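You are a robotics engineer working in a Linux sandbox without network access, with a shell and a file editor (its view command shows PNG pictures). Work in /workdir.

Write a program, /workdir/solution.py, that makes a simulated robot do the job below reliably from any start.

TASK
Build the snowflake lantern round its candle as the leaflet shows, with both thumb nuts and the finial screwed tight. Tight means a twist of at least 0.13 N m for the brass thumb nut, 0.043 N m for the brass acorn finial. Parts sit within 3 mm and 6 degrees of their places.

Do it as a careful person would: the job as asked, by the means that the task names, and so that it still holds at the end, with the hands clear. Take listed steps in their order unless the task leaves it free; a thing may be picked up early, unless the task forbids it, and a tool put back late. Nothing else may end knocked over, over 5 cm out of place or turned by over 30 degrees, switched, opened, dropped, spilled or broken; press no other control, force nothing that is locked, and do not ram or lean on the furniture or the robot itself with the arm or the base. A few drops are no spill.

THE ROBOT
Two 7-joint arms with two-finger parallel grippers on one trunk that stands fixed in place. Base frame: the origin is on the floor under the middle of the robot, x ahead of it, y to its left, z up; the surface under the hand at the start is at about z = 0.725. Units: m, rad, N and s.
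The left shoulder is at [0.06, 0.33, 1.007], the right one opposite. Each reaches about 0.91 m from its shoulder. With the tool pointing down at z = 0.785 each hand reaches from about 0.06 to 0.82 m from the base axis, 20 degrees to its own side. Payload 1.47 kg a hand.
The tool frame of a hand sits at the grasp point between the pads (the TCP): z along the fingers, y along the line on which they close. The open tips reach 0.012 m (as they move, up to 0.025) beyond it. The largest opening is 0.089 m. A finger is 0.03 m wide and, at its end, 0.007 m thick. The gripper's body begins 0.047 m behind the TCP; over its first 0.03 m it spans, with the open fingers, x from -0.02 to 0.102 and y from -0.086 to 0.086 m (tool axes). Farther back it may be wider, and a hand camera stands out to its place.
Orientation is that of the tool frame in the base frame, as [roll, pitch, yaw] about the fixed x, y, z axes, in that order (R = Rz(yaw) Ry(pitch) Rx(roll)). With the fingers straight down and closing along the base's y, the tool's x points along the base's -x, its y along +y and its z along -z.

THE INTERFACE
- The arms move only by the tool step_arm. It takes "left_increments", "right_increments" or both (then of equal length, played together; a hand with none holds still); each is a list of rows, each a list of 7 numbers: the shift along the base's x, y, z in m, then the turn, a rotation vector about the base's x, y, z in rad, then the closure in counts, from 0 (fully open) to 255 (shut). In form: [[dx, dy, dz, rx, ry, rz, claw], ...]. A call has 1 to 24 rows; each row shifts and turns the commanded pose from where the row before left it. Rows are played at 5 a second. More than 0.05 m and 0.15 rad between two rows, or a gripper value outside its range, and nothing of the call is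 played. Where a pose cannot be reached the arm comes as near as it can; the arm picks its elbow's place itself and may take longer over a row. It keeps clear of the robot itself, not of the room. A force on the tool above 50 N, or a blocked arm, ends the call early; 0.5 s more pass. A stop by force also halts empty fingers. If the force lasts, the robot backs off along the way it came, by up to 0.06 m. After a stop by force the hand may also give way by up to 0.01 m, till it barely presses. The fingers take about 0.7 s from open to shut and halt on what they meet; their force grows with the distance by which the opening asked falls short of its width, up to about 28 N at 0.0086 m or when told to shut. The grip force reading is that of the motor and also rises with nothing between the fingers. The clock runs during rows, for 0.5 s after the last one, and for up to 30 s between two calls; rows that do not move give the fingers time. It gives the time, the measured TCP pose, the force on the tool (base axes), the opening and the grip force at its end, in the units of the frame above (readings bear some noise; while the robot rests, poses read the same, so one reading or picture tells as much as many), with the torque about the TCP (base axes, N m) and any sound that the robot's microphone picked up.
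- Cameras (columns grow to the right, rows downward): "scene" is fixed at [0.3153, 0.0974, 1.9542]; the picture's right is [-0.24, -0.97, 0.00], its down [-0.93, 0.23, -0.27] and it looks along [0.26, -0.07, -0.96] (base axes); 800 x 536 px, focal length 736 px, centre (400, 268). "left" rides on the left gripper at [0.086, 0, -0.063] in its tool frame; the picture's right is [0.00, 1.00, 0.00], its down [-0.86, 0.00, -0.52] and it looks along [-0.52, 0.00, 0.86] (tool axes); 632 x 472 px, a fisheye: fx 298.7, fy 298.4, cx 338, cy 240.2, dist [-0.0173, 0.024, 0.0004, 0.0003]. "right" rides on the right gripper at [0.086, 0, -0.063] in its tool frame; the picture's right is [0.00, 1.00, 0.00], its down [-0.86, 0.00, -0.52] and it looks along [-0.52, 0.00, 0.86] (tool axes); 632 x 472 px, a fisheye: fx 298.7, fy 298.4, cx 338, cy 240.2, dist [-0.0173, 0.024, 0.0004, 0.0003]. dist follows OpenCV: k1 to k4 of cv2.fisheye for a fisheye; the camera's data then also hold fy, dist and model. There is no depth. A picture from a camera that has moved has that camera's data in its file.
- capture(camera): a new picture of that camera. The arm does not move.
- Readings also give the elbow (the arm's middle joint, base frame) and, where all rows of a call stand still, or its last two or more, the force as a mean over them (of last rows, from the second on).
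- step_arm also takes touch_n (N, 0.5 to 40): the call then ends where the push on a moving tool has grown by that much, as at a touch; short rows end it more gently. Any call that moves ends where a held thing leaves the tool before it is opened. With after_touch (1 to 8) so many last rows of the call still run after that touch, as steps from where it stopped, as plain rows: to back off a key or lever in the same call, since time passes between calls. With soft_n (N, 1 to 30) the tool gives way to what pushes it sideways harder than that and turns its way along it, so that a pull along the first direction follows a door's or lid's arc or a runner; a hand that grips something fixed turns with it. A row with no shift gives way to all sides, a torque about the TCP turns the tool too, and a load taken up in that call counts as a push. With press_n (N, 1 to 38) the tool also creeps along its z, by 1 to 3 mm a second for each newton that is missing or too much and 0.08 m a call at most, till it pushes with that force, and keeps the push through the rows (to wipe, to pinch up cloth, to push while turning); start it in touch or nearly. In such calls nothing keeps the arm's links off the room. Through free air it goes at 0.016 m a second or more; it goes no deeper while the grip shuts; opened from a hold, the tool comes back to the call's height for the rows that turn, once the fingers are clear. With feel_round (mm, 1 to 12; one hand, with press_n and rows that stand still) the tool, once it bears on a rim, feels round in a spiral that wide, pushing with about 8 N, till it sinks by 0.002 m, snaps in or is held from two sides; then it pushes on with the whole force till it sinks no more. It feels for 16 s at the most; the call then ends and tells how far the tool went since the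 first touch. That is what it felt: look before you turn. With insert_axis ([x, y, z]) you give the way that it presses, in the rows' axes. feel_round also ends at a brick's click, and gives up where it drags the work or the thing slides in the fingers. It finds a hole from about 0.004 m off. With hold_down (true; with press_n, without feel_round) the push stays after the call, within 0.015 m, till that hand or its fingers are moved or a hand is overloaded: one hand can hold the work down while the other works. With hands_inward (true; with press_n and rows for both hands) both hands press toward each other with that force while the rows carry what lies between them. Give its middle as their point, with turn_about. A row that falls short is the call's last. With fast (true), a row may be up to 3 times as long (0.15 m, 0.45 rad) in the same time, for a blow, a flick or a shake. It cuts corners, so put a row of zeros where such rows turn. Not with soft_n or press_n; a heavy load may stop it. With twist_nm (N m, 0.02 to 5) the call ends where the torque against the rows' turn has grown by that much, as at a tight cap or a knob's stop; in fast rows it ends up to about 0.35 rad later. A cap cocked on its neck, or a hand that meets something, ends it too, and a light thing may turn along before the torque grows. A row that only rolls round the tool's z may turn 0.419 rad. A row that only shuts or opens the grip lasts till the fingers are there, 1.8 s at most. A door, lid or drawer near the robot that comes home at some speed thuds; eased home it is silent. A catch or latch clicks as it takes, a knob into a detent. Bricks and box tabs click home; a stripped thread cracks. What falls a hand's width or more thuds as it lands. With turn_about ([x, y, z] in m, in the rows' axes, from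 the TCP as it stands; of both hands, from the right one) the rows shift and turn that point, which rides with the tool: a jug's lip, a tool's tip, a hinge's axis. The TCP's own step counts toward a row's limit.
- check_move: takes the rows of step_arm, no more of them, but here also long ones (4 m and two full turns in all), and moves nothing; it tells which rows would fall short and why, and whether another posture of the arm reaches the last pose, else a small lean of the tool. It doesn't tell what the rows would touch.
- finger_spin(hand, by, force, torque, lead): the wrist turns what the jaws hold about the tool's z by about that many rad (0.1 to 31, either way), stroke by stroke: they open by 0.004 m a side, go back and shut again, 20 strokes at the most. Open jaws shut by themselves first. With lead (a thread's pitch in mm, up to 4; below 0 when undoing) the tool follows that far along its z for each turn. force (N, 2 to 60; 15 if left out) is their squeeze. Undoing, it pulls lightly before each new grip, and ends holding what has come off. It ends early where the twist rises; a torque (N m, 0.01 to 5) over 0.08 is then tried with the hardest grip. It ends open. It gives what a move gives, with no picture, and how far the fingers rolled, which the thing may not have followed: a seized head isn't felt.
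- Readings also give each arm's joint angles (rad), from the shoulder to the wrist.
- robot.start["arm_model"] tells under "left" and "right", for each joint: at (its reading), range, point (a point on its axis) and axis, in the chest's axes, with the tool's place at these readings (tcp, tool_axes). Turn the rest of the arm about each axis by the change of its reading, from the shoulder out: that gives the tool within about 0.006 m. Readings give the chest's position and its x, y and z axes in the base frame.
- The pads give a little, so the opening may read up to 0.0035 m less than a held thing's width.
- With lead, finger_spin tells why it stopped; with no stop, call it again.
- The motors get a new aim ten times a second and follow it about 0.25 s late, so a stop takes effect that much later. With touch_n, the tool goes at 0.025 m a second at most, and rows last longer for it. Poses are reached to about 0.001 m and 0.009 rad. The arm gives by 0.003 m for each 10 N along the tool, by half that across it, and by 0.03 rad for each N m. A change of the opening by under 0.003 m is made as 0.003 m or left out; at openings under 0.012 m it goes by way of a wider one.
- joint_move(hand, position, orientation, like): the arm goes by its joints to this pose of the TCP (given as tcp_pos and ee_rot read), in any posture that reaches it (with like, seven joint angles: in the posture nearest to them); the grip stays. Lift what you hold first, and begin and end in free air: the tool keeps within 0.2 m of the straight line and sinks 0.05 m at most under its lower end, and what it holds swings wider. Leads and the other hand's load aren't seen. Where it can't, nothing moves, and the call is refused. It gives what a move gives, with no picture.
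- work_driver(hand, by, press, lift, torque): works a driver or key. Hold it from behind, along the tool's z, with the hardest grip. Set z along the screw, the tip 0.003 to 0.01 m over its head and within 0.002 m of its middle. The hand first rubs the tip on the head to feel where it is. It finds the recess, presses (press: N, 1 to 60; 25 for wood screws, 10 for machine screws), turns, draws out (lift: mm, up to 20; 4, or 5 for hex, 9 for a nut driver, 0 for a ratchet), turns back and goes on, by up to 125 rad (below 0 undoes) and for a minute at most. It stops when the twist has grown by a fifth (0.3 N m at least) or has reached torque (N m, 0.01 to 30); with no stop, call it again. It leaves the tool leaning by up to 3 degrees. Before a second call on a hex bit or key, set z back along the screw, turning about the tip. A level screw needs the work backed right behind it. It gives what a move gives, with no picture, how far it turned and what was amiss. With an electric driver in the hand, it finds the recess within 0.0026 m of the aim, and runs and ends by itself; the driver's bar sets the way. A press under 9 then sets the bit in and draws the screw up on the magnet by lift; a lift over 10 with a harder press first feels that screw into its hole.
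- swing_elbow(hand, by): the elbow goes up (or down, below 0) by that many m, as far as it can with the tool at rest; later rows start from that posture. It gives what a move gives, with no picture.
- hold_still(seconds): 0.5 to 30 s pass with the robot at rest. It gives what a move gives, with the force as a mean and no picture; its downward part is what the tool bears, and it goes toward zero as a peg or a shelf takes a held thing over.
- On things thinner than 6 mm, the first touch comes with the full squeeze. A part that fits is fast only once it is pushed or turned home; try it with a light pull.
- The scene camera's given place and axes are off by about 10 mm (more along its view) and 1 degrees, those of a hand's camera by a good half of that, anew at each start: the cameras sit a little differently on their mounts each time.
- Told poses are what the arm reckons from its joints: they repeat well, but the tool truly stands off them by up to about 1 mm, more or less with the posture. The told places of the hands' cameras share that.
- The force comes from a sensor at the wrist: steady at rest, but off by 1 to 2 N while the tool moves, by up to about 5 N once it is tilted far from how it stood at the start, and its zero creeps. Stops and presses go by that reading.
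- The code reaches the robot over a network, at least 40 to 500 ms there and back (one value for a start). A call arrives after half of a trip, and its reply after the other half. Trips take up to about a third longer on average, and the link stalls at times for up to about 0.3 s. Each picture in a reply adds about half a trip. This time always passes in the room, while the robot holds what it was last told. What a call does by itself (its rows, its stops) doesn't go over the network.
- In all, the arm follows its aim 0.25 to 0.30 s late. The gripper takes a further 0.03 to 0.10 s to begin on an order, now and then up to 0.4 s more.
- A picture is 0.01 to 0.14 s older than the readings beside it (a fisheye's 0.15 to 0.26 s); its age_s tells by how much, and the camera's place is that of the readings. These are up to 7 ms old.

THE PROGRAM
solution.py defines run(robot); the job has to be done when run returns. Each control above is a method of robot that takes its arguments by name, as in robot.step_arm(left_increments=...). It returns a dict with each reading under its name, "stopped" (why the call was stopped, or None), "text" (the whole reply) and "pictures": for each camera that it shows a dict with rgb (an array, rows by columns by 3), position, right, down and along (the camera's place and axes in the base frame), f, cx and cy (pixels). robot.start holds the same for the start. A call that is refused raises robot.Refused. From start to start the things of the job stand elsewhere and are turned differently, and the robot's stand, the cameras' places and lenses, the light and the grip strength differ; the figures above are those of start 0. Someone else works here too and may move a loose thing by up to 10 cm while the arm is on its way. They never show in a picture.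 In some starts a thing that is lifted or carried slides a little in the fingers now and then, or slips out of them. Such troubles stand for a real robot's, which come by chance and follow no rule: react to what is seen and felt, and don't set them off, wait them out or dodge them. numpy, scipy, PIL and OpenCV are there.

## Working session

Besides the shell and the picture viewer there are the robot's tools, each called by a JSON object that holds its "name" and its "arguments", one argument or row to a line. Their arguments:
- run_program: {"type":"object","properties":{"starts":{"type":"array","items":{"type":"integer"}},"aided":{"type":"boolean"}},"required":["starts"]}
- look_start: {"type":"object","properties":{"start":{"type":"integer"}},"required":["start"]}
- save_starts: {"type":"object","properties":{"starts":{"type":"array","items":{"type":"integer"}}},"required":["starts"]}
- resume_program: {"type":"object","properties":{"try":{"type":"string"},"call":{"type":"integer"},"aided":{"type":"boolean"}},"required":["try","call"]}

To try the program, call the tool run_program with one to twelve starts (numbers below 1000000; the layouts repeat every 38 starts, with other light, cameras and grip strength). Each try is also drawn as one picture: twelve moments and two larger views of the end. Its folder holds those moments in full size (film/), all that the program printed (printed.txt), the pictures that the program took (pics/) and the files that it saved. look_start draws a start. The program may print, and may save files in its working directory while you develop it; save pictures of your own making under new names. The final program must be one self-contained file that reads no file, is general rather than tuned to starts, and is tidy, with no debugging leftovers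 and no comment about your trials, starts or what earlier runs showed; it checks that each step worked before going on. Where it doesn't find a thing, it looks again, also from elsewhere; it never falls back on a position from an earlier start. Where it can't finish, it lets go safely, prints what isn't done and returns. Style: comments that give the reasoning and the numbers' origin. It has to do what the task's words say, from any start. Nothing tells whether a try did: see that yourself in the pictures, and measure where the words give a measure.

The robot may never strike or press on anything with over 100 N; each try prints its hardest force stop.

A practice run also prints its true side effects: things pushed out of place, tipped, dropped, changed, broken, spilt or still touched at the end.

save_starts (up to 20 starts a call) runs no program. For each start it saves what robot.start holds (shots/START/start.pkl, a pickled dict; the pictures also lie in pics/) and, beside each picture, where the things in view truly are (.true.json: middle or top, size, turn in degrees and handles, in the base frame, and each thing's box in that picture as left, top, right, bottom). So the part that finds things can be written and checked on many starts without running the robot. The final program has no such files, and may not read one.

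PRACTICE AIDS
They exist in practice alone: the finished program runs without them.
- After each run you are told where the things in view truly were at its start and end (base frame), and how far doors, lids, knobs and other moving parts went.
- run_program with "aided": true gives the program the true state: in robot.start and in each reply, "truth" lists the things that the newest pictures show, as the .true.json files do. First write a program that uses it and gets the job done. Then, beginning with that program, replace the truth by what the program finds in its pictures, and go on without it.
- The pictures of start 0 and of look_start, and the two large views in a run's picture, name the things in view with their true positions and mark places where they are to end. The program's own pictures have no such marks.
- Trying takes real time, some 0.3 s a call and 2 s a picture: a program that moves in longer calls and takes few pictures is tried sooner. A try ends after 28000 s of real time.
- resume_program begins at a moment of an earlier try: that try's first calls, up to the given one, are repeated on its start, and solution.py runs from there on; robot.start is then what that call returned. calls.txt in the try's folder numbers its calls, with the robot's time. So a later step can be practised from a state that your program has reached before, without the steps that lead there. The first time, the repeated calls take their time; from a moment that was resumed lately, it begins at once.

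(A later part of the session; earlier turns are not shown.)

```bash
cd /workdir; cat src/65_grips.py
```

```text
# ---------------------------------------------------------------- choosing grips

ORDER = (CANDLE, PANE, RIM, NUT, ROOF, FINIAL)   # as on the leaflet
HOVER = 0.045   # the hand stands this far back from a grip while it looks
# How far from upright a thing may be let go: well short of the tilt at which it would fall the other way.
RIGHTS_ITSELF = {NUT: .5, ROOF: .65, CANDLE: .1, FINIAL: .05}
# Choices of lean, roll, skew and aside (see grips).
PLAIN = ([0], [0], [0], [0])
LEANED = ([-.3, .3, -.55, .55, -.8, -.92], [0], [0], [0, -5 * MM, 5 * MM])
# A pane can't be stood anywhere else; where it is far off it is tipped by the 3 degrees that its slot allows.
FOR_PANES = ([0, -.2, .2, -.4, .4], [0, -.055, .055], [0], [0])


def by_effort(ways):
    return sorted((way for way in ways if way[0] < np.inf), key=lambda way: way[0])


def contrived(thing):
    """The choices for a thing that is far off or hemmed in. Only a round thing can be taken out of square, and a
    small one that lies even by its ends."""
    skews = [0] if thing.kind.turns else [0, -.17, .17]
    if thing.lies:
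        skews = [0] if thing.kind is CANDLE else np.arange(-4, 6) * np.pi / 10
    rolls = [0] if thing.kind is RIM else [0, -.17, .17]
    return [0, -.3, .3, -.55, .55, -.75, -.92], rolls, skews, [0, -8 * MM, 8 * MM]


def skewed(thing, T):
    """Whether the fingers take a lying thing out of square; their friction may then keep it so."""
    return thing.lies and abs(T[:3, 1] @ thing.T[:3, 2]) > .2


def width_for(thing, T):
    return np.ptp(thing.kind.shape.points @ thing.T[:3, :3].T @ T[:3, 1]) if skewed(thing, T) else thing.kind.width


def opening_for(thing, T):
    """Room to spare on either side; more for the candle, and for a pane, which leans in its slot."""
    return round(width_for(thing, T) + (0.026 if thing.kind in (CANDLE, PANE) else 0.018), 3)


def way_out(thing, T):
    """The shift by which the hand comes to a grip and leaves it. A pane has to go along its own plane."""
    return 0.038 * unit(UP - T[2, 1] * T[:3, 1]) if thing.kind is PANE else -HOVER * T[:3, 2]


def pinches(thing, arm):
    """Where the fingers can close on a thing, and along which line."""
    kind, quarters, middle = thing.kind, np.arange(4) * np.pi / 2, thing.kind.held_at * UP
    if thing.lies:
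        return [(apply(thing.T, middle), sign * unit(np.cross(thing.T[:3, 2], UP))) for sign in (1, -1)]
    if not kind.turns:
        out = thing.middle - arm.kin.shoulder
        return [(apply(thing.T, middle), heading(np.arctan2(out[1], out[0]) + k * np.pi / 6)) for k in range(12)]
    if kind is FRAME:
        ways = [(POST_AT * 2 ** .5 * heading(a + np.pi / 4), b) for a in quarters for b in quarters]
    elif kind is RIM:
        ways = [(BAR_AT * heading(a), a + b) for a in quarters for b in (0, np.pi)]
    else:
        ways = [(0, a + np.pi / 2) for a in quarters[::4 // kind.turns]]
    return [(apply(thing.T, point + middle), thing.T[:3, :3] @ heading(a)) for point, a in ways]


def grips(thing, arm, lean, roll, skew, aside):
    """Tool poses that hold a thing, each with how far the finger tips go past the point that they hold. lean turns
    them about the line on which the fingers close, so the pads stay flat on it; above 0 it lowers the camera. roll and
    skew turn that line out of level and out of square, which the thing follows when the pads close. aside is how far
    from the pads' middle they take it, toward the camera."""
    kind = thing.kind
    depth = min(kind.depth, 5 * MM) if thing.lies and kind is not CANDLE else kind.depth
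    for held, line in pinches(thing, arm):
        yaw = np.arctan2(line[1], line[0]) - np.pi / 2 + skew
        pivot = apply(thing.T, 11 * MM * UP) if kind is PANE else held   # a pane tips about its slot
        T = (pose(pivot, rotation((roll + np.arcsin(line[2])) * heading(yaw)))
             @ tool(held - pivot, yaw, lean_toward(heading(yaw), lean)))
        reach, half = finger_reach(width_for(thing, T)), opening_for(thing, T) / 2 + 7.3 * MM
        T = T @ pose((-aside, 0, depth - reach))
        corners = [(x, y, reach) for x in (-0.016, 0.016) for y in (-half, half)]
        if kind is ROOF:   # the fingers stay over its slope, which begins at 38 mm
            T = shifted(T, max(0, 39.5 * MM - apply(inv(thing.T) @ T, corners)[:, 2].min()) * thing.T[:3, 2])
        T = shifted(T, max(0, TABLE + 1.5 * MM - apply(T, corners)[:, 2].min()) * UP)
        # The line on which a lying thing touches the pads has to be well on them; an upright one's reaches higher.
        x, _, z = apply(inv(T), held)
        if kind is PANE or abs(x) < 13 * MM and reach - z > (2.5 * MM if thing.lies else -1.5 * MM):
            yield T, reach - z


def gripped(thing, T):
    """A thing's pose in the frame of the tool that has closed on it at T: the pads centre it and turn it square."""
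    kind, grasp = thing.kind, inv(T) @ thing.T
    if skewed(thing, T):
        return grasp
    point = kind.held_at * UP
    if kind in (RIM, FRAME):   # held by the bar or post next to the finger tips
        tips = apply(inv(grasp), 0.02 * UP)
        point = point + np.round(tips / POST_AT).clip(-1, 1) * [1, 1, 0] * (BAR_AT if kind is RIM else POST_AT)
    across = grasp[1, :3]   # the closing line in the thing's own frame
    square = np.round(across) if kind.turns else unit(across * [1, 1, 0])
    held = apply(grasp, point) * [1, 0, 1]
    R = grasp[:3, :3] @ rotation(np.cross(square, across))
    return pose(held - R @ point, R)


def resting(kind, T):
    """How a thing comes to rest that is let go at T, just over the table."""
    spot = apply(T, kind.height / 2 * UP) * [1, 1, 0] + TABLE * UP
    if kind.turns:
        return upright(*spot, yaw_of(T))
    return upright(*spot, np.arctan2(T[1, 2], T[0, 2])) @ lying(kind) if tilt_of(T) > 1 else upright(*spot)


def setting(thing, grasp, stand):
    """(awkwardness, tool pose) to set a held thing down over the origin, upright or lying as it does; or None.
    The table keeps the hand from leaning far, so a thing may have to be let go with some tilt left."""
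    kind, ways = thing.kind, []
    rests = [np.eye(4), pose(R=DOWN)][:1 + (kind is NUT)] if stand else [resting(kind, thing.T)]   # a nut's ends are alike
    hand = hand_skin(round(kind.width + 0.014, 3))
    for rest in rests:
        exact = rest @ inv(grasp)
        for tilt in np.arange(0, RIGHTS_ITSELF.get(kind, 0) * stand + .01, .05):
            T = exact @ nudge([0, 0, 0, 0, np.sign(exact[2, 0]) * -tilt, 0])
            foot, heights = apply(T @ grasp, kind.shape.points)[:, 2].min(), apply(T, hand)[:, 2]
            floor = min(foot, heights[hand[:, 2] > 0].min() - 1.5 * MM)
            if T[2, 2] < -.4 and heights[hand[:, 2] <= 0].min() - floor > 11 * MM and foot - floor < 7 * MM:
                middle = apply(T @ grasp, kind.height / 2 * UP)
                ways.append((tilt + (foot - floor) / (10 * MM), shifted(T, -middle * [1, 1, 0] - floor * UP)))
    return next(((effort + tilt_of(T) ** 2, T) for effort, T in by_effort(ways)), None)


def tool_poses(kind, seat, grasp):
    """The tool's poses that bring a thing, held by grasp, to a seat: one for each way round that it fits."""
    if kind.turns:
        ways, first = 2 if kind is RIM else kind.turns, 0
    else:   # the hand with the candle only passes between the posts when it is square to them
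        ways, first = 4 if kind is CANDLE else 8, yaw_of(seat) - yaw_and_lean(seat @ inv(grasp))[0]
    return [seat @ upright(0, 0, 0, first + 2 * np.pi * k / ways) @ inv(grasp) for k in range(ways)]


class Planner(Room):
    """Which arm takes a thing, and how. Parts go into the lantern with the fingers straight down; what can't be
    taken so, because it lies or is far off, is first put down at a better spot."""

    frame = None
    reserve = 0.   # of the arm's length, kept back while the job is only thought through

    def built(self, kind=None):
        return [thing for thing in self.things if thing.base is self.frame and kind in (None, thing.kind)]

    def next_part(self):
        """Of like parts the farthest that can go straight in goes first, since it has the least choice of seats."""
        for kind in ORDER:
            loose = sorted((thing for thing in self.things if thing.kind is kind and thing.base is not self.frame),
                           key=lambda thing: -thing.middle[0])
            if loose:
                found = [thing for thing in loose if thing in self.others()]
                return next((thing for thing in found if self.direct(thing)), (found or loose)[0])
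        return None

    def seats(self, kind):
        """The empty places for a kind of part, in the frame's own frame."""
        rim_top = POST_TOP + RIM.height
        places = {CANDLE: [pose(SEAT_FLOOR * UP)], RIM: [pose(POST_TOP * UP)],
                  PANE: [upright(0, 0, 0, k * np.pi / 2) @ pose((0, POST_AT, BASE_TOP)) for k in range(4)],
                  NUT: [pose((k * POST_AT, k * POST_AT, rim_top)) for k in (1, -1)],
                  ROOF: [pose((rim_top - ROOF_PLUG) * UP)], FINIAL: [pose((rim_top - ROOF_PLUG + ROOF.height) * UP)]}
        return [seat for seat in places[kind]
                if all(np.linalg.norm((thing.local - seat)[:2, 3]) > 0.02 for thing in self.built(kind))]

    def headroom(self, kind, seat):
        """From a seat up to where the part's foot is 12 mm over the studs."""
        return 12 * MM + (ROOF_STUD - ROOF.height if kind is FINIAL else STUD_TOP + 2 * MM - seat[2, 3])

    def seatings(self, arm, thing, grasp, known=None):
        """(effort, tool pose, seat) for the ways in which an arm can put a thing in, the best first."""
        known, ways, kind = {} if known is None else known, [], thing.kind
        but = [thing, *self.built(), *[self.frame] * (kind is NUT)]   # the fingers come near these by design
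        for seat in self.seats(kind):
            for T in tool_poses(kind, self.frame.T @ seat, grasp):
                key = (arm.side, *np.round(T[:3].ravel(), 3))
                if key not in known:
                    known[key] = self.effort(arm, T, self.headroom(kind, seat) * UP, kind.width, but, self.reserve)
                ways.append((known[key], T, seat))
        return by_effort(ways)

    def picks(self, thing, choices, more=lambda T: 0):
        """(effort, arm, tool pose) for the ways of taking a thing, the best first. more gives a grip's further
        effort. Grips like one that has failed rank lower, and after two failures they are left out."""
        ways = []
        for arm, (lean, roll, skew, aside) in product(self.arms, product(*choices)):
            for T, depth in grips(thing, arm, lean, roll, skew, aside):
                failures = sum(np.linalg.norm(rotvec(inv(T) @ failed)) < .5 for failed in thing.failed_grips)
                effort = np.inf if failures > 1 else more(T)
                if effort < np.inf:
                    effort += self.effort(arm, T, way_out(thing, T), opening_for(thing, T), [thing])
                ways.append((effort + failures + 100 * (thing.kind.depth - depth)
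                             + abs(lean) + 4 * abs(roll) + abs(skew) + 30 * abs(aside), arm, T))
        return by_effort(ways)

    def direct(self, thing):
        """The best (arm, tool pose) to take a thing and put it straight in, or None."""
        known = {}
        for choices in [] if thing.lies or thing.askew else [PLAIN] + [FOR_PANES] * (thing.kind is PANE):
            ways = [(effort + more, arm, T) for effort, arm, T in self.picks(thing, choices)
                    for more, _, _ in self.seatings(arm, thing, gripped(thing, T), known)[:1]]
            if ways:
                return by_effort(ways)[0][1:]
        return None

    def free_spots(self, thing, avoid=()):
        """Places on the near part of the table with room round them; first those near the thing and in the reach of
        both arms. avoid holds further points to keep off."""
        spots = np.array([(x, y, TABLE) for x in np.arange(0.3 + thing.kind.radius, 0.66, 0.02)
                          for y in np.arange(-0.5, 0.51, 0.02)])
        room = self.gap(spots, [thing], 0.3)
        if len(avoid):
            room = np.minimum(room, np.linalg.norm(spots[:, None, :2] - avoid[:, :2], axis=2).min(1))
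        room -= thing.kind.height / 2 if thing.lies else thing.kind.radius
        cost = (np.linalg.norm(spots[:, :2] - [0.42, 0], axis=1) + .6 * np.linalg.norm(spots - thing.middle, axis=1)
                - 3 * np.minimum(room, 0.12))
        chosen = []
        for k in np.argsort(cost):
            if room[k] > 0.04 and all(np.linalg.norm(spots[k] - spot) > 0.07 for spot in chosen):
                chosen.append(spots[k])
        return chosen[:25]

    def puttings(self, arm, thing, T, spot):
        """The tool's pose T over the origin, brought to a spot and turned every way; the best first."""
        poses = [upright(*spot, yaw) @ T for yaw in np.arange(12) * np.pi / 6]
        return [T for _, T in by_effort(
            (self.effort(arm, T, -HOVER * T[:3, 2], thing.kind.width + 0.014, [thing]), T) for T in poses)]

    def relay(self, thing, choices, then=lambda: True, stand=False, avoid=()):
        """(arm, grip, pose of the tool at which to let go) that bring a thing to where then() holds, or None.
        To stand a lying thing up, the hand takes it leaned one way and sets it down leaned the other way."""
        def setting_for(T):
            return setting(thing, gripped(thing, T), stand or not thing.lies) or (np.inf, None)

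        ways = self.picks(thing, choices, lambda T: setting_for(T)[0])
        ways = by_effort(way for arm in self.arms for way in [way for way in ways if way[1] is arm][:2])
        was, ways = thing.T, [(arm, T, gripped(thing, T), setting_for(T)[1]) for _, arm, T in ways]
        try:
            for spot in self.free_spots(thing, avoid) if ways else []:
                for arm, T, grasp, low in ways:
                    for put in self.puttings(arm, thing, low, spot)[:4]:
                        thing.put(resting(thing.kind, put @ grasp))
                        if then():
                            return arm, T, put
        finally:
            thing.put(was)
        return None

    def plan(self, thing):
        """(arm, grip, where to put the thing down or None if it goes straight to its seat), or None."""
        def direct():
            return self.direct(thing)

        def stood():
            return self.relay(thing, LEANED, direct, stand=True)

        way = direct()
        if way or thing.kind is PANE:
            return way and (*way, None)
        way = thing.lies and stood()
        for choices in (PLAIN, LEANED, contrived(thing)):
            way = way or self.relay(thing, choices, stood if thing.lies else direct)
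        return way

    def put_aside(self, thing, swept):
        return self.relay(thing, PLAIN, avoid=swept) or self.relay(thing, LEANED, avoid=swept)

    def rehearse(self, shift=np.zeros(3), blockers=(), swept=()):
        """Think the whole job through, with the blockers put aside and the frame shifted. True if it can be done."""
        saved, self.reserve = [(thing, thing.T, thing.base) for thing in self.things], 6 * MM
        try:
            for thing in blockers:
                way = self.put_aside(thing, swept)
                if not way:
                    return False
                thing.put(resting(thing.kind, way[2] @ gripped(thing, way[1])))
            self.frame.put(shifted(self.frame.T, shift))
            while thing := self.next_part():
                if thing.kind is PANE:
                    ways = filter(None, [self.direct(thing)])
                elif (not thing.lost and self.frame.distance(thing.middle[None]) < 0.15
                      and not (self.picks(thing, PLAIN) or self.picks(thing, LEANED))):
                    return False   # the lantern hems it in
                else:   # it can be put down and taken anew, so any plain grip will do
                    thing.put(upright(*thing.T[:2, 3], TABLE))
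                    ways = [(arm, T) for arm in self.arms for T, _ in grips(thing, arm, 0, 0, 0, 0)]
                seats = (seat for arm, T in ways for *_, seat in self.seatings(arm, thing, gripped(thing, T)))
                seat = next(seats, None)
                if seat is None:
                    return False
                thing.put(self.frame.T @ seat, self.frame)
            return True
        finally:
            self.reserve = 0.
            for thing, T, base in sorted(saved, key=lambda entry: entry[2] is not None):
                thing.put(T, base)

    def plan_drag(self):
        """A short drag of the frame to where the job can be done, as (arm, grip, shift, small parts in its way,
        points of the ground that it sweeps). Within 0.58 m of a shoulder an arm serves all four sides."""
        frame, ways = self.frame, []
        panes = np.mean([thing.middle for thing in self.things if thing.kind is PANE], axis=0)
        shoulder = min((arm.kin.shoulder for arm in self.arms), key=lambda p: np.linalg.norm(p - panes))
        foot = apply(frame.T, FRAME.skin[FRAME.skin[:, 2] < 0.01])
        for shift in [length * heading(k * np.pi / 12) for length in np.arange(0.03, 0.34, 0.02) for k in range(24)]:
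            goal, length = frame.T[:3, 3] + shift, np.linalg.norm(shift)
            if goal[0] > 0.38 and np.linalg.norm((goal - shoulder)[:2]) < 0.58:
                swept = np.concatenate([foot + t * shift for t in np.linspace(0, 1, 2 + int(length / 0.03))])
                blockers = [thing for thing in self.others(frame, *self.built())
                            if thing.distance(swept).min() < min(0.03, thing.distance(foot).min() - 2 * MM)]
                if not any(thing.kind in (HOLDER, PANE, LEAFLET) for thing in blockers):
                    room = self.gap(foot + shift, [frame, *self.built(), *blockers]).min()
                    ways.append((length + 0.1 * len(blockers) - room, shift, blockers, swept))
        picks = self.picks(frame, PLAIN)
        for _, shift, blockers, swept in by_effort(ways)[:40]:
            for _, arm, T in picks:
                if max(self.effort(arm, shifted(T, t * shift), HOVER * UP, opening_for(frame, T), [frame, *blockers])
                       for t in (1, .5)) < np.inf:
                    if self.rehearse(shift, blockers, swept):
                        return arm, T, shift, blockers, swept
                    break
        return None
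```

```bash
cd /workdir; cat src/45_find.py src/70_watch.py
```

```text
# ---------------------------------------------------------------- finding things

ON_TABLE = [0.03, 0.03, 0, 0, 0, .4]   # how far a fit may shift and turn a thing that stands on the table


def lying(kind):
    """A round thing on its side, with its middle over the origin and its top toward +x.
    The finial rests on its foot and its wider acorn, which lifts its axis by 4.7 degrees."""
    R = rotation([0, np.pi / 2 - np.radians(4.7) * (kind is FINIAL), 0])
    low = (kind.shape.points @ R.T)[:, 2].min()
    return pose((-kind.height / 2, 0, -low), R)


def around(p, reach=0.15):
    """An area round a point; someone may move a thing by 0.1 m."""
    return p[0] - reach, p[0] + reach, p[1] - reach, p[1] + reach


def sweep(kind, views, masks, area, yaw=0., step=None):
    """Spots of an area (x0, x1, y0, y1) where the pictures agree that the thing's colour fills its core and is
    missing from its halo, the best first. What is printed on the leaflet lies at another spot in each picture."""
    step = step or np.clip(kind.radius / 6, 3 * MM, 6 * MM)
    spots = np.stack(np.meshgrid(np.arange(*area[:2], step), np.arange(*area[2:], step), [TABLE]), -1)[:, :, 0]
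    points = apply(upright(0, 0, 0, yaw), np.r_[kind.core, kind.halo])
    core = np.arange(len(points)) < len(kind.core)
    total, weight = 0, .3   # a spot that hardly any picture shows scores low
    for view, clear in zip(views, masks):
        uv = view.project((spots[:, :, None] + points).astype(np.float32))
        seen = lookup(clear, uv)
        if kind is CANDLE:   # where its top is burnt out it has no colour
            seen[..., core] &= lookup(view.raw[..., 1], uv[:, :, core]) < 250
        colour = lookup(view.map(kind.colour), uv)
        colour[..., ~core] = np.maximum(colour[..., ~core], .7 * lookup(view.map('other'), uv[:, :, ~core]))
        colour *= seen
        inner, outer = (colour[..., k].sum(2) / np.maximum(1, seen[..., k].sum(2)) for k in (core, ~core))
        share = seen[..., core].mean(2) ** 2 * (seen[..., ~core].mean(2) > .3)
        share = share * np.minimum(1, 0.45 / np.linalg.norm(spots - view.camera[:3, 3], axis=2)) ** 3
        total, weight = total + share * (inner - outer), weight + share
    score = ndimage.gaussian_filter(total / weight, .7)
    peak = (score == ndimage.maximum_filter(score, 7)) & (score > .2)
    return sorted(zip(score[peak], spots[peak]), key=lambda found: -found[0])


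def likeness(kind, views, masks, T):
    """How much of the silhouette has the thing's colour, less how much of a band round it has."""
    inner, outer = [[0.]], [[0.]]
    for view, clear in zip(views, masks):
        shape, colour = view.silhouette(kind.shape, T), view.map(kind.colour)
        band = cv2.distanceTransform(1 - shape, cv2.DIST_L2, 3)
        inner.append(colour[clear & (band == 0)])
        outer.append(colour[clear & (band > 1) & (band < 2 + min(12, .2 * len(inner[-1]) ** .5))])
    return np.concatenate(inner).mean() - np.concatenate(outer).mean()


def fit_on_table(kind, views, masks, T, reaches=(10, 6, 3, 2)):
    """Fit a thing that keeps its height and its tilt."""
    foot = pose(apply(T, kind.height / 2 * UP) * [1, 1, 0])
    free = np.array(ON_TABLE) * [1, 1, 1, 1, 1, kind.turns > 0 or tilt_of(T) > 1]
    return fit(kind.shape, kind.colour, views, masks, T, free, reaches, about=foot)


def fit_freely(kind, views, masks, T, reaches=(14, 10, 6, 3, 2), spread=(0.02, .3)):
    return fit(kind.shape, kind.colour, views, masks, T, np.repeat(spread, 3), reaches,
               about=pose(apply(T, kind.height / 2 * UP)))


def judged(kind, views, masks, T, share):
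    """(score, pose) of a fit. True things score 0.5 to 0.9, false ones under 0.4."""
    return (share + likeness(kind, views, masks, T)) / 2, T


def best_of(scored):
    return max(scored, key=lambda pair: pair[0], default=(0., None))


def nearest_views(views, masks, spot, count=3):
    near = np.argsort([np.linalg.norm(view.camera[:3, 3] - spot) + 9 * ~lookup(clear, view.project(spot))
                       for view, clear in zip(views, masks)])[:count]
    return [views[k] for k in near], [masks[k] for k in near]


def identify(kind, views, masks, spot, lies):
    """The best pose on the table for a kind of thing near a spot, and its score. lies: whether it is expected on its
    side, or None."""
    shown = nearest_views(views, masks, spot)

    def best(yaws, rest=np.eye(4)):
        return sorted(yaws, key=lambda yaw: -likeness(kind, *shown, upright(*spot, yaw) @ rest))

    if kind.turns:
        seeds = [upright(*spot, yaw) for yaw in best(np.arange(0, 2 * np.pi / kind.turns, np.pi / 12))[:2]]
    else:
        axis = best(np.arange(12) * np.pi / 12, lying(kind))[0]
        seeds = [upright(*spot)] + [upright(*spot, axis + flip) @ lying(kind) for flip in (0, np.pi)]
    fits = [judged(kind, *shown, *fit_on_table(kind, *shown, T)) for T in seeds]
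    return best_of((score - .12 * (lies not in (None, tilt_of(T) > 1)), T) for score, T in fits)


def tumbled(kind, views, masks, area):
    """The best pose for a thing that may lie any way, and its score. Poses are bred from the best of a random lot,
    till one has all its points on the thing's colour in all pictures. What is hidden counts a little."""
    random, middle = np.random.default_rng(0), kind.height / 2 * UP
    points = random.choice(kind.shape.points, 40) - middle
    low, high = np.array([(area[0], area[2], TABLE), (area[1], area[3], TABLE + 0.1)])
    p, R = random.uniform(low, high, (20000, 3)), Rotation.random(20000, random).as_matrix()
    for spread in np.geomspace(1, .08, 12):
        placed = (p[:, None] + points @ R.transpose(0, 2, 1)).astype(np.float32)
        score = -20 * np.maximum(0, TABLE - placed[..., 2].min(1))
        for view, clear in zip(views, masks):
            colour = cv2.GaussianBlur(np.where(clear, view.map(kind.colour), .15), (0, 0), 8 * spread)
            score += lookup(colour, view.project(placed)).mean(1) / len(views)
        order = np.argsort(-score)
        T = pose(p[order[0]], R[order[0]]) @ pose(-middle)
        parents = np.repeat(order[:150], 20)
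        p = p[parents] + random.normal(0, 0.015 * spread, (len(parents), 3))
        R = Rotation.from_rotvec(random.normal(0, .4 * spread, (len(parents), 3))).as_matrix() @ R[parents]
    if kind is RIM and T[2, 2] < 0:   # its two faces are alike
        T = T @ pose(2 * middle, DOWN)
    shown = nearest_views(views, masks, apply(T, middle), 4)
    return judged(kind, *shown, *fit_freely(kind, *shown, T))


def find_leaflet(views, masks, area):
    """It faces the robot. Gives its score and its pose."""
    def best(area, degrees, step):
        return best_of((score + .2, upright(*spot, yaw)) for yaw in np.radians(degrees)
                       for score, spot in sweep(LEAFLET, views, masks, area, yaw, step)[:1])

    score, T = best(area, np.arange(-12, 13, 4), 6 * MM)
    if T is None:
        return score, T
    return best(around(T[:3, 3], 0.02), np.degrees(yaw_of(T)) + np.arange(-3, 4), 2 * MM)


def find(thing, views, others, area):
    """The pose of a thing in an area, or None."""
    kind, masks = thing.kind, [view.clear(others) for view in views]
    if kind is LEAFLET:
        score, T = find_leaflet(views, masks, area)
        return T if score > .45 else None
    # Through its panes the frame's colour is too pale for the sweep, but it is likely to be where it was.
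    spots = [thing.T[:3, 3]] * (kind in (FRAME, CAGE) and bool(thing.T[:3, 3].any()))
    spots += [spot for _, spot in sweep(kind, views, masks, area)[:3 if kind.turns else 4]]
    # Things may lie right in front of the leaflet or lean on it; brass is not mistaken for its print.
    unmasked = [view.clear([other for other in others if other.kind is not LEAFLET]) for view in views]
    rival, found = {NUT: FINIAL, FINIAL: NUT}.get(kind), []
    for spot in spots:
        score, T = identify(kind, views, unmasked if rival else masks, spot, None if thing.fell else thing.lies)
        if not rival or identify(rival, views, unmasked, spot, rival is FINIAL)[0] < score + .05:
            found.append((score, T))
    score, T = best_of(found)
    if thing.fell and kind in (RIM, ROOF):
        askew, P = tumbled(kind, views, unmasked, area)
        if askew > score + .04 and Thing('', kind, P).askew:
            score, T = askew, P
    return T if score > .45 else None


def turn_to_marks(kind, views, masks, T):
    """The frame's studs and the rim's holes lie on the diagonal from (-x, -y) to (x, y): turn T so."""
    marks = []
    for corner in np.array([(1, 1, 0), (-1, 1, 0), (-1, -1, 0), (1, -1, 0)]) * POST_AT:
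        seen = [0.]
        for view, clear in zip(views, masks):
            if kind is RIM:   # a hole differs in brightness from what is round it
                uv = view.project(apply(T, corner + np.r_[ring(2, 12), ring(7.5, 12)]))
                light = np.log(view.sample('light', uv)[:, 0] + .01)
                mark = abs(light[:8] - np.median(light[8:])).mean()
            else:
                uv = view.project(apply(T, corner + np.r_[ring(1, 156, 4), ring(1, 164, 4)]))
                mark = view.sample('brass', uv).mean()
            seen += [mark] if lookup(clear, uv).all() else []
        marks.append(np.sum(seen) / max(1, len(seen) - .5))
    return T if marks[0] + marks[2] >= marks[1] + marks[3] else T @ upright(0, 0, 0, np.pi / 2)


def nearest_turn(kind, T, old):
    """Of the poses that look like T, the one that is turned least from the old one."""
    if kind is NUT and T[:3, 2] @ old[:3, 2] < -.5:
        return T @ pose(kind.height * UP, np.diag([1, -1, -1]))
    return max((T @ upright(0, 0, 0, 2 * np.pi * k / kind.turns) for k in range(kind.turns)),
               key=lambda P: np.trace(P[:3, :3] @ old[:3, :3].T), default=T)
# ---------------------------------------------------------------- seeing what is where

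TABLE_TOP = (0.2, 1.05, -0.65, 0.65)   # the area that is searched
PARTS = (('frame', FRAME), ('leaflet', LEAFLET), ('rim', RIM), ('holder', HOLDER), ('roof', ROOF),
         ('candle', CANDLE), ('finial', FINIAL), ('nut', NUT), ('other nut', NUT))


class Watcher(Planner):
    def __init__(self, robot):
        super().__init__(robot)
        self.things = [Thing(name, kind, lying(kind) if kind is FINIAL else np.eye(4)) for name, kind in PARTS]
        self.frame, self.holder = (next(t for t in self.things if t.kind is kind) for kind in (FRAME, HOLDER))
        self.things += [Thing('pane', PANE, pose((0, y, SLOT_FLOOR)), self.holder) for y in SLOTS]
        self.viewpoints = cycle([(0, 0, 0), (-.1, .12, .7), (.05, -.08, -.5)])

    def hiders(self, thing):
        """The things that may hide a thing. Its own panes don't: they are clear."""
        return [other for other in self.others(thing) if not (other.base is thing and other.kind in (PANE, RIM))]

    def loose(self):
        """What stands or lies on the table by itself."""
        return [thing for thing in self.things
                if not thing.base and thing.kind is not PANE and all(thing is not arm.held for arm in self.arms)]

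    def visit(self, arm, stations):
        """Pictures from those of the (pose, opening) stations that the arm can get to."""
        self.use(arm)
        views = []
        for T, opening in stations:
            with suppress(Setback):
                arm.open(opening)
                self.travel(arm, self.raised(arm, T, T[2, 3]))
                views.append(arm.look())
        return views

    def overview(self):
        """Three pictures by each empty hand from over the leaflet's height. They overlap, so that whatever one hides
        another shows; from time to time the viewpoints differ."""
        views, (x, y, turn) = [], next(self.viewpoints)
        for arm in sorted(self.arms, key=lambda arm: abs(arm.at[1, 3])):   # the one that is in the way begins
            side = np.sign(arm.kin.shoulder[1])
            own = [] if arm.held else self.visit(arm, [
                (tool((px + x, side * (py + y), 1.08), side * (yaw + turn)), opening)
                for px, py, yaw, opening in ((.5, .42, -1.57, .089), (.54, .1, -1.57, .06), (.54, .02, 1.57, .089))])
            if own and arm.mount is MOUNT:
                arm.balance = white_balance(own)
                calibrate(arm, own)
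            views += own
        return views

    def enter(self, thing, views, area):
        """Find a thing in some pictures and note its pose. True if it was found."""
        others = self.hiders(thing)
        T = find(thing, views, others, area)
        if T is None:
            return False
        thing.put(nearest_turn(thing.kind, T, thing.T))
        thing.lost, masks = False, [view.clear(others, thing) for view in views]
        if thing.kind is RIM or thing.kind is FRAME and not self.built(PANE):
            thing.put(turn_to_marks(thing.kind, views, masks, thing.T))
        return True

    def inspect(self, thing):
        """Find a thing anew in pictures from close by and from three sides. True if it was found."""
        arm = min(self.arms, key=lambda arm: np.linalg.norm(arm.kin.shoulder - thing.middle))
        p = thing.middle + 0.06 * unit(arm.kin.shoulder - thing.middle) + 0.17 * UP
        views = self.visit(arm, [(self.facing(arm, p, turn), 0.089) for turn in (1.2, 3.1, 5.1)])
        return bool(views) and self.enter(thing, views, around(thing.middle)) and self.track(views, thing)

    def survey(self):
        """Find all loose things afresh, the big ones first so that they are not taken for small ones."""
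        views, wanted = [], self.loose()
        for _ in range(3):
            views += self.overview()
            for thing in wanted:   # so that none of the brass parts hides another from a place that it has left
                thing.lost |= thing.kind.colour == 'brass'
            wanted = [thing for thing in wanted if not self.enter(thing, views, TABLE_TOP)]
            for thing in wanted:
                thing.lost = True
            if not wanted:
                return

    def learn_cameras(self):
        """Each hand looks at the frame from four sides, with its fingers at four openings."""
        for arm in sorted(self.arms, key=lambda arm: abs(arm.at[1, 3])):
            poses = [self.facing(arm, self.frame.T[:3, 3] * [1, 1, 0] + 0.99 * UP, turn) for turn in (.6, 2.2, 3.9, 5.5)]
            views = self.visit(arm, [(shifted(T, -0.03 * T[:3, 0]), opening)
                                     for T, opening in zip(poses, (.02, .089, .05, .089))])
            seen = [(view, self.frame.middle) for view in views if self.track([view], self.frame)]
            views = [view for view, middle in seen if np.linalg.norm(middle - self.frame.middle) < 8 * MM]
            if views:
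                calibrate(arm, views, self.frame, self.hiders(self.frame))

    def track(self, views, thing):
        """Bring the pose of a loose thing up to date from some pictures. True if they show it."""
        kind, masks = thing.kind, [view.clear(self.hiders(thing), thing) for view in views]
        if thing.askew:
            score, T = judged(kind, views, masks, *fit_freely(kind, views, masks, thing.T, spread=(4 * MM, .04)))
        elif kind.turns:
            score, T = judged(kind, views, masks, *fit_on_table(kind, views, masks, thing.T, (14, 8, 4, 2, 2)))
        else:
            score, T = identify(kind, views, masks, thing.middle * [1, 1, 0] + TABLE * UP,
                                None if thing.fell else thing.lies)
        if score < .5:
            return self.enter(thing, views, around(thing.middle))
        thing.put(turn_to_marks(kind, views, masks, T) if kind is RIM else nearest_turn(kind, T, thing.T))
        return True

    def notice(self, view, *but):
        """Look for the things that are in plain view no longer where they were, so as not to run into them."""
        for thing in self.loose():
            if thing not in but and thing.kind is not LEAFLET and not thing.lost:
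                clear = view.clear(self.hiders(thing), thing)
                shape = view.silhouette(thing.kind.shape, thing.T) > 0
                if (np.count_nonzero(clear & shape) > max(60, .7 * np.count_nonzero(shape))
                        and lookup(clear, view.project(thing.middle))
                        and likeness(thing.kind, [view], [clear], thing.T) < .15):
                    self.enter(thing, [view], around(thing.middle))

    def see(self, arm, thing, view=None):
        """Look at a thing on the table. Gives how far it is from where it was thought to be."""
        view, before, lay = view or arm.look(), apply(thing.T, thing.kind.skin), thing.lies
        if not self.track([view], thing):
            thing.lost = True
            raise Setback(f'the {thing.name} is not where it was')
        self.notice(view, thing)
        return np.linalg.norm(apply(thing.T, thing.kind.skin) - before, axis=1).max() + (thing.lies != lay)

    def see_in_hand(self, arm, view):
        """The pads keep a thing centred and square, but it may swing between them and slide down."""
        thing = arm.held
        if thing.kind is PANE:   # edge on, it is all but invisible
            return
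        masks, fits = [view.clear(self.hiders(thing), thing)], []
        for slide in (0, 6 * MM, 12 * MM):
            T = shifted(thing.T, -slide * UP)
            about = arm.at @ pose(apply(inv(arm.at) @ T, thing.kind.held_at * UP) * [1, 0, 1])
            T, share = fit(thing.kind.shape, thing.kind.colour, [view], masks, T,
                           [2 * MM, .5 * MM, 6 * MM, .01, .03, .01], (16, 10, 5, 3, 2), about)
            fits.append((share - 2 * slide, T))
        share, T = max(fits, key=lambda found: found[0])
        if share > .4:
            arm.hold(thing, T)
```

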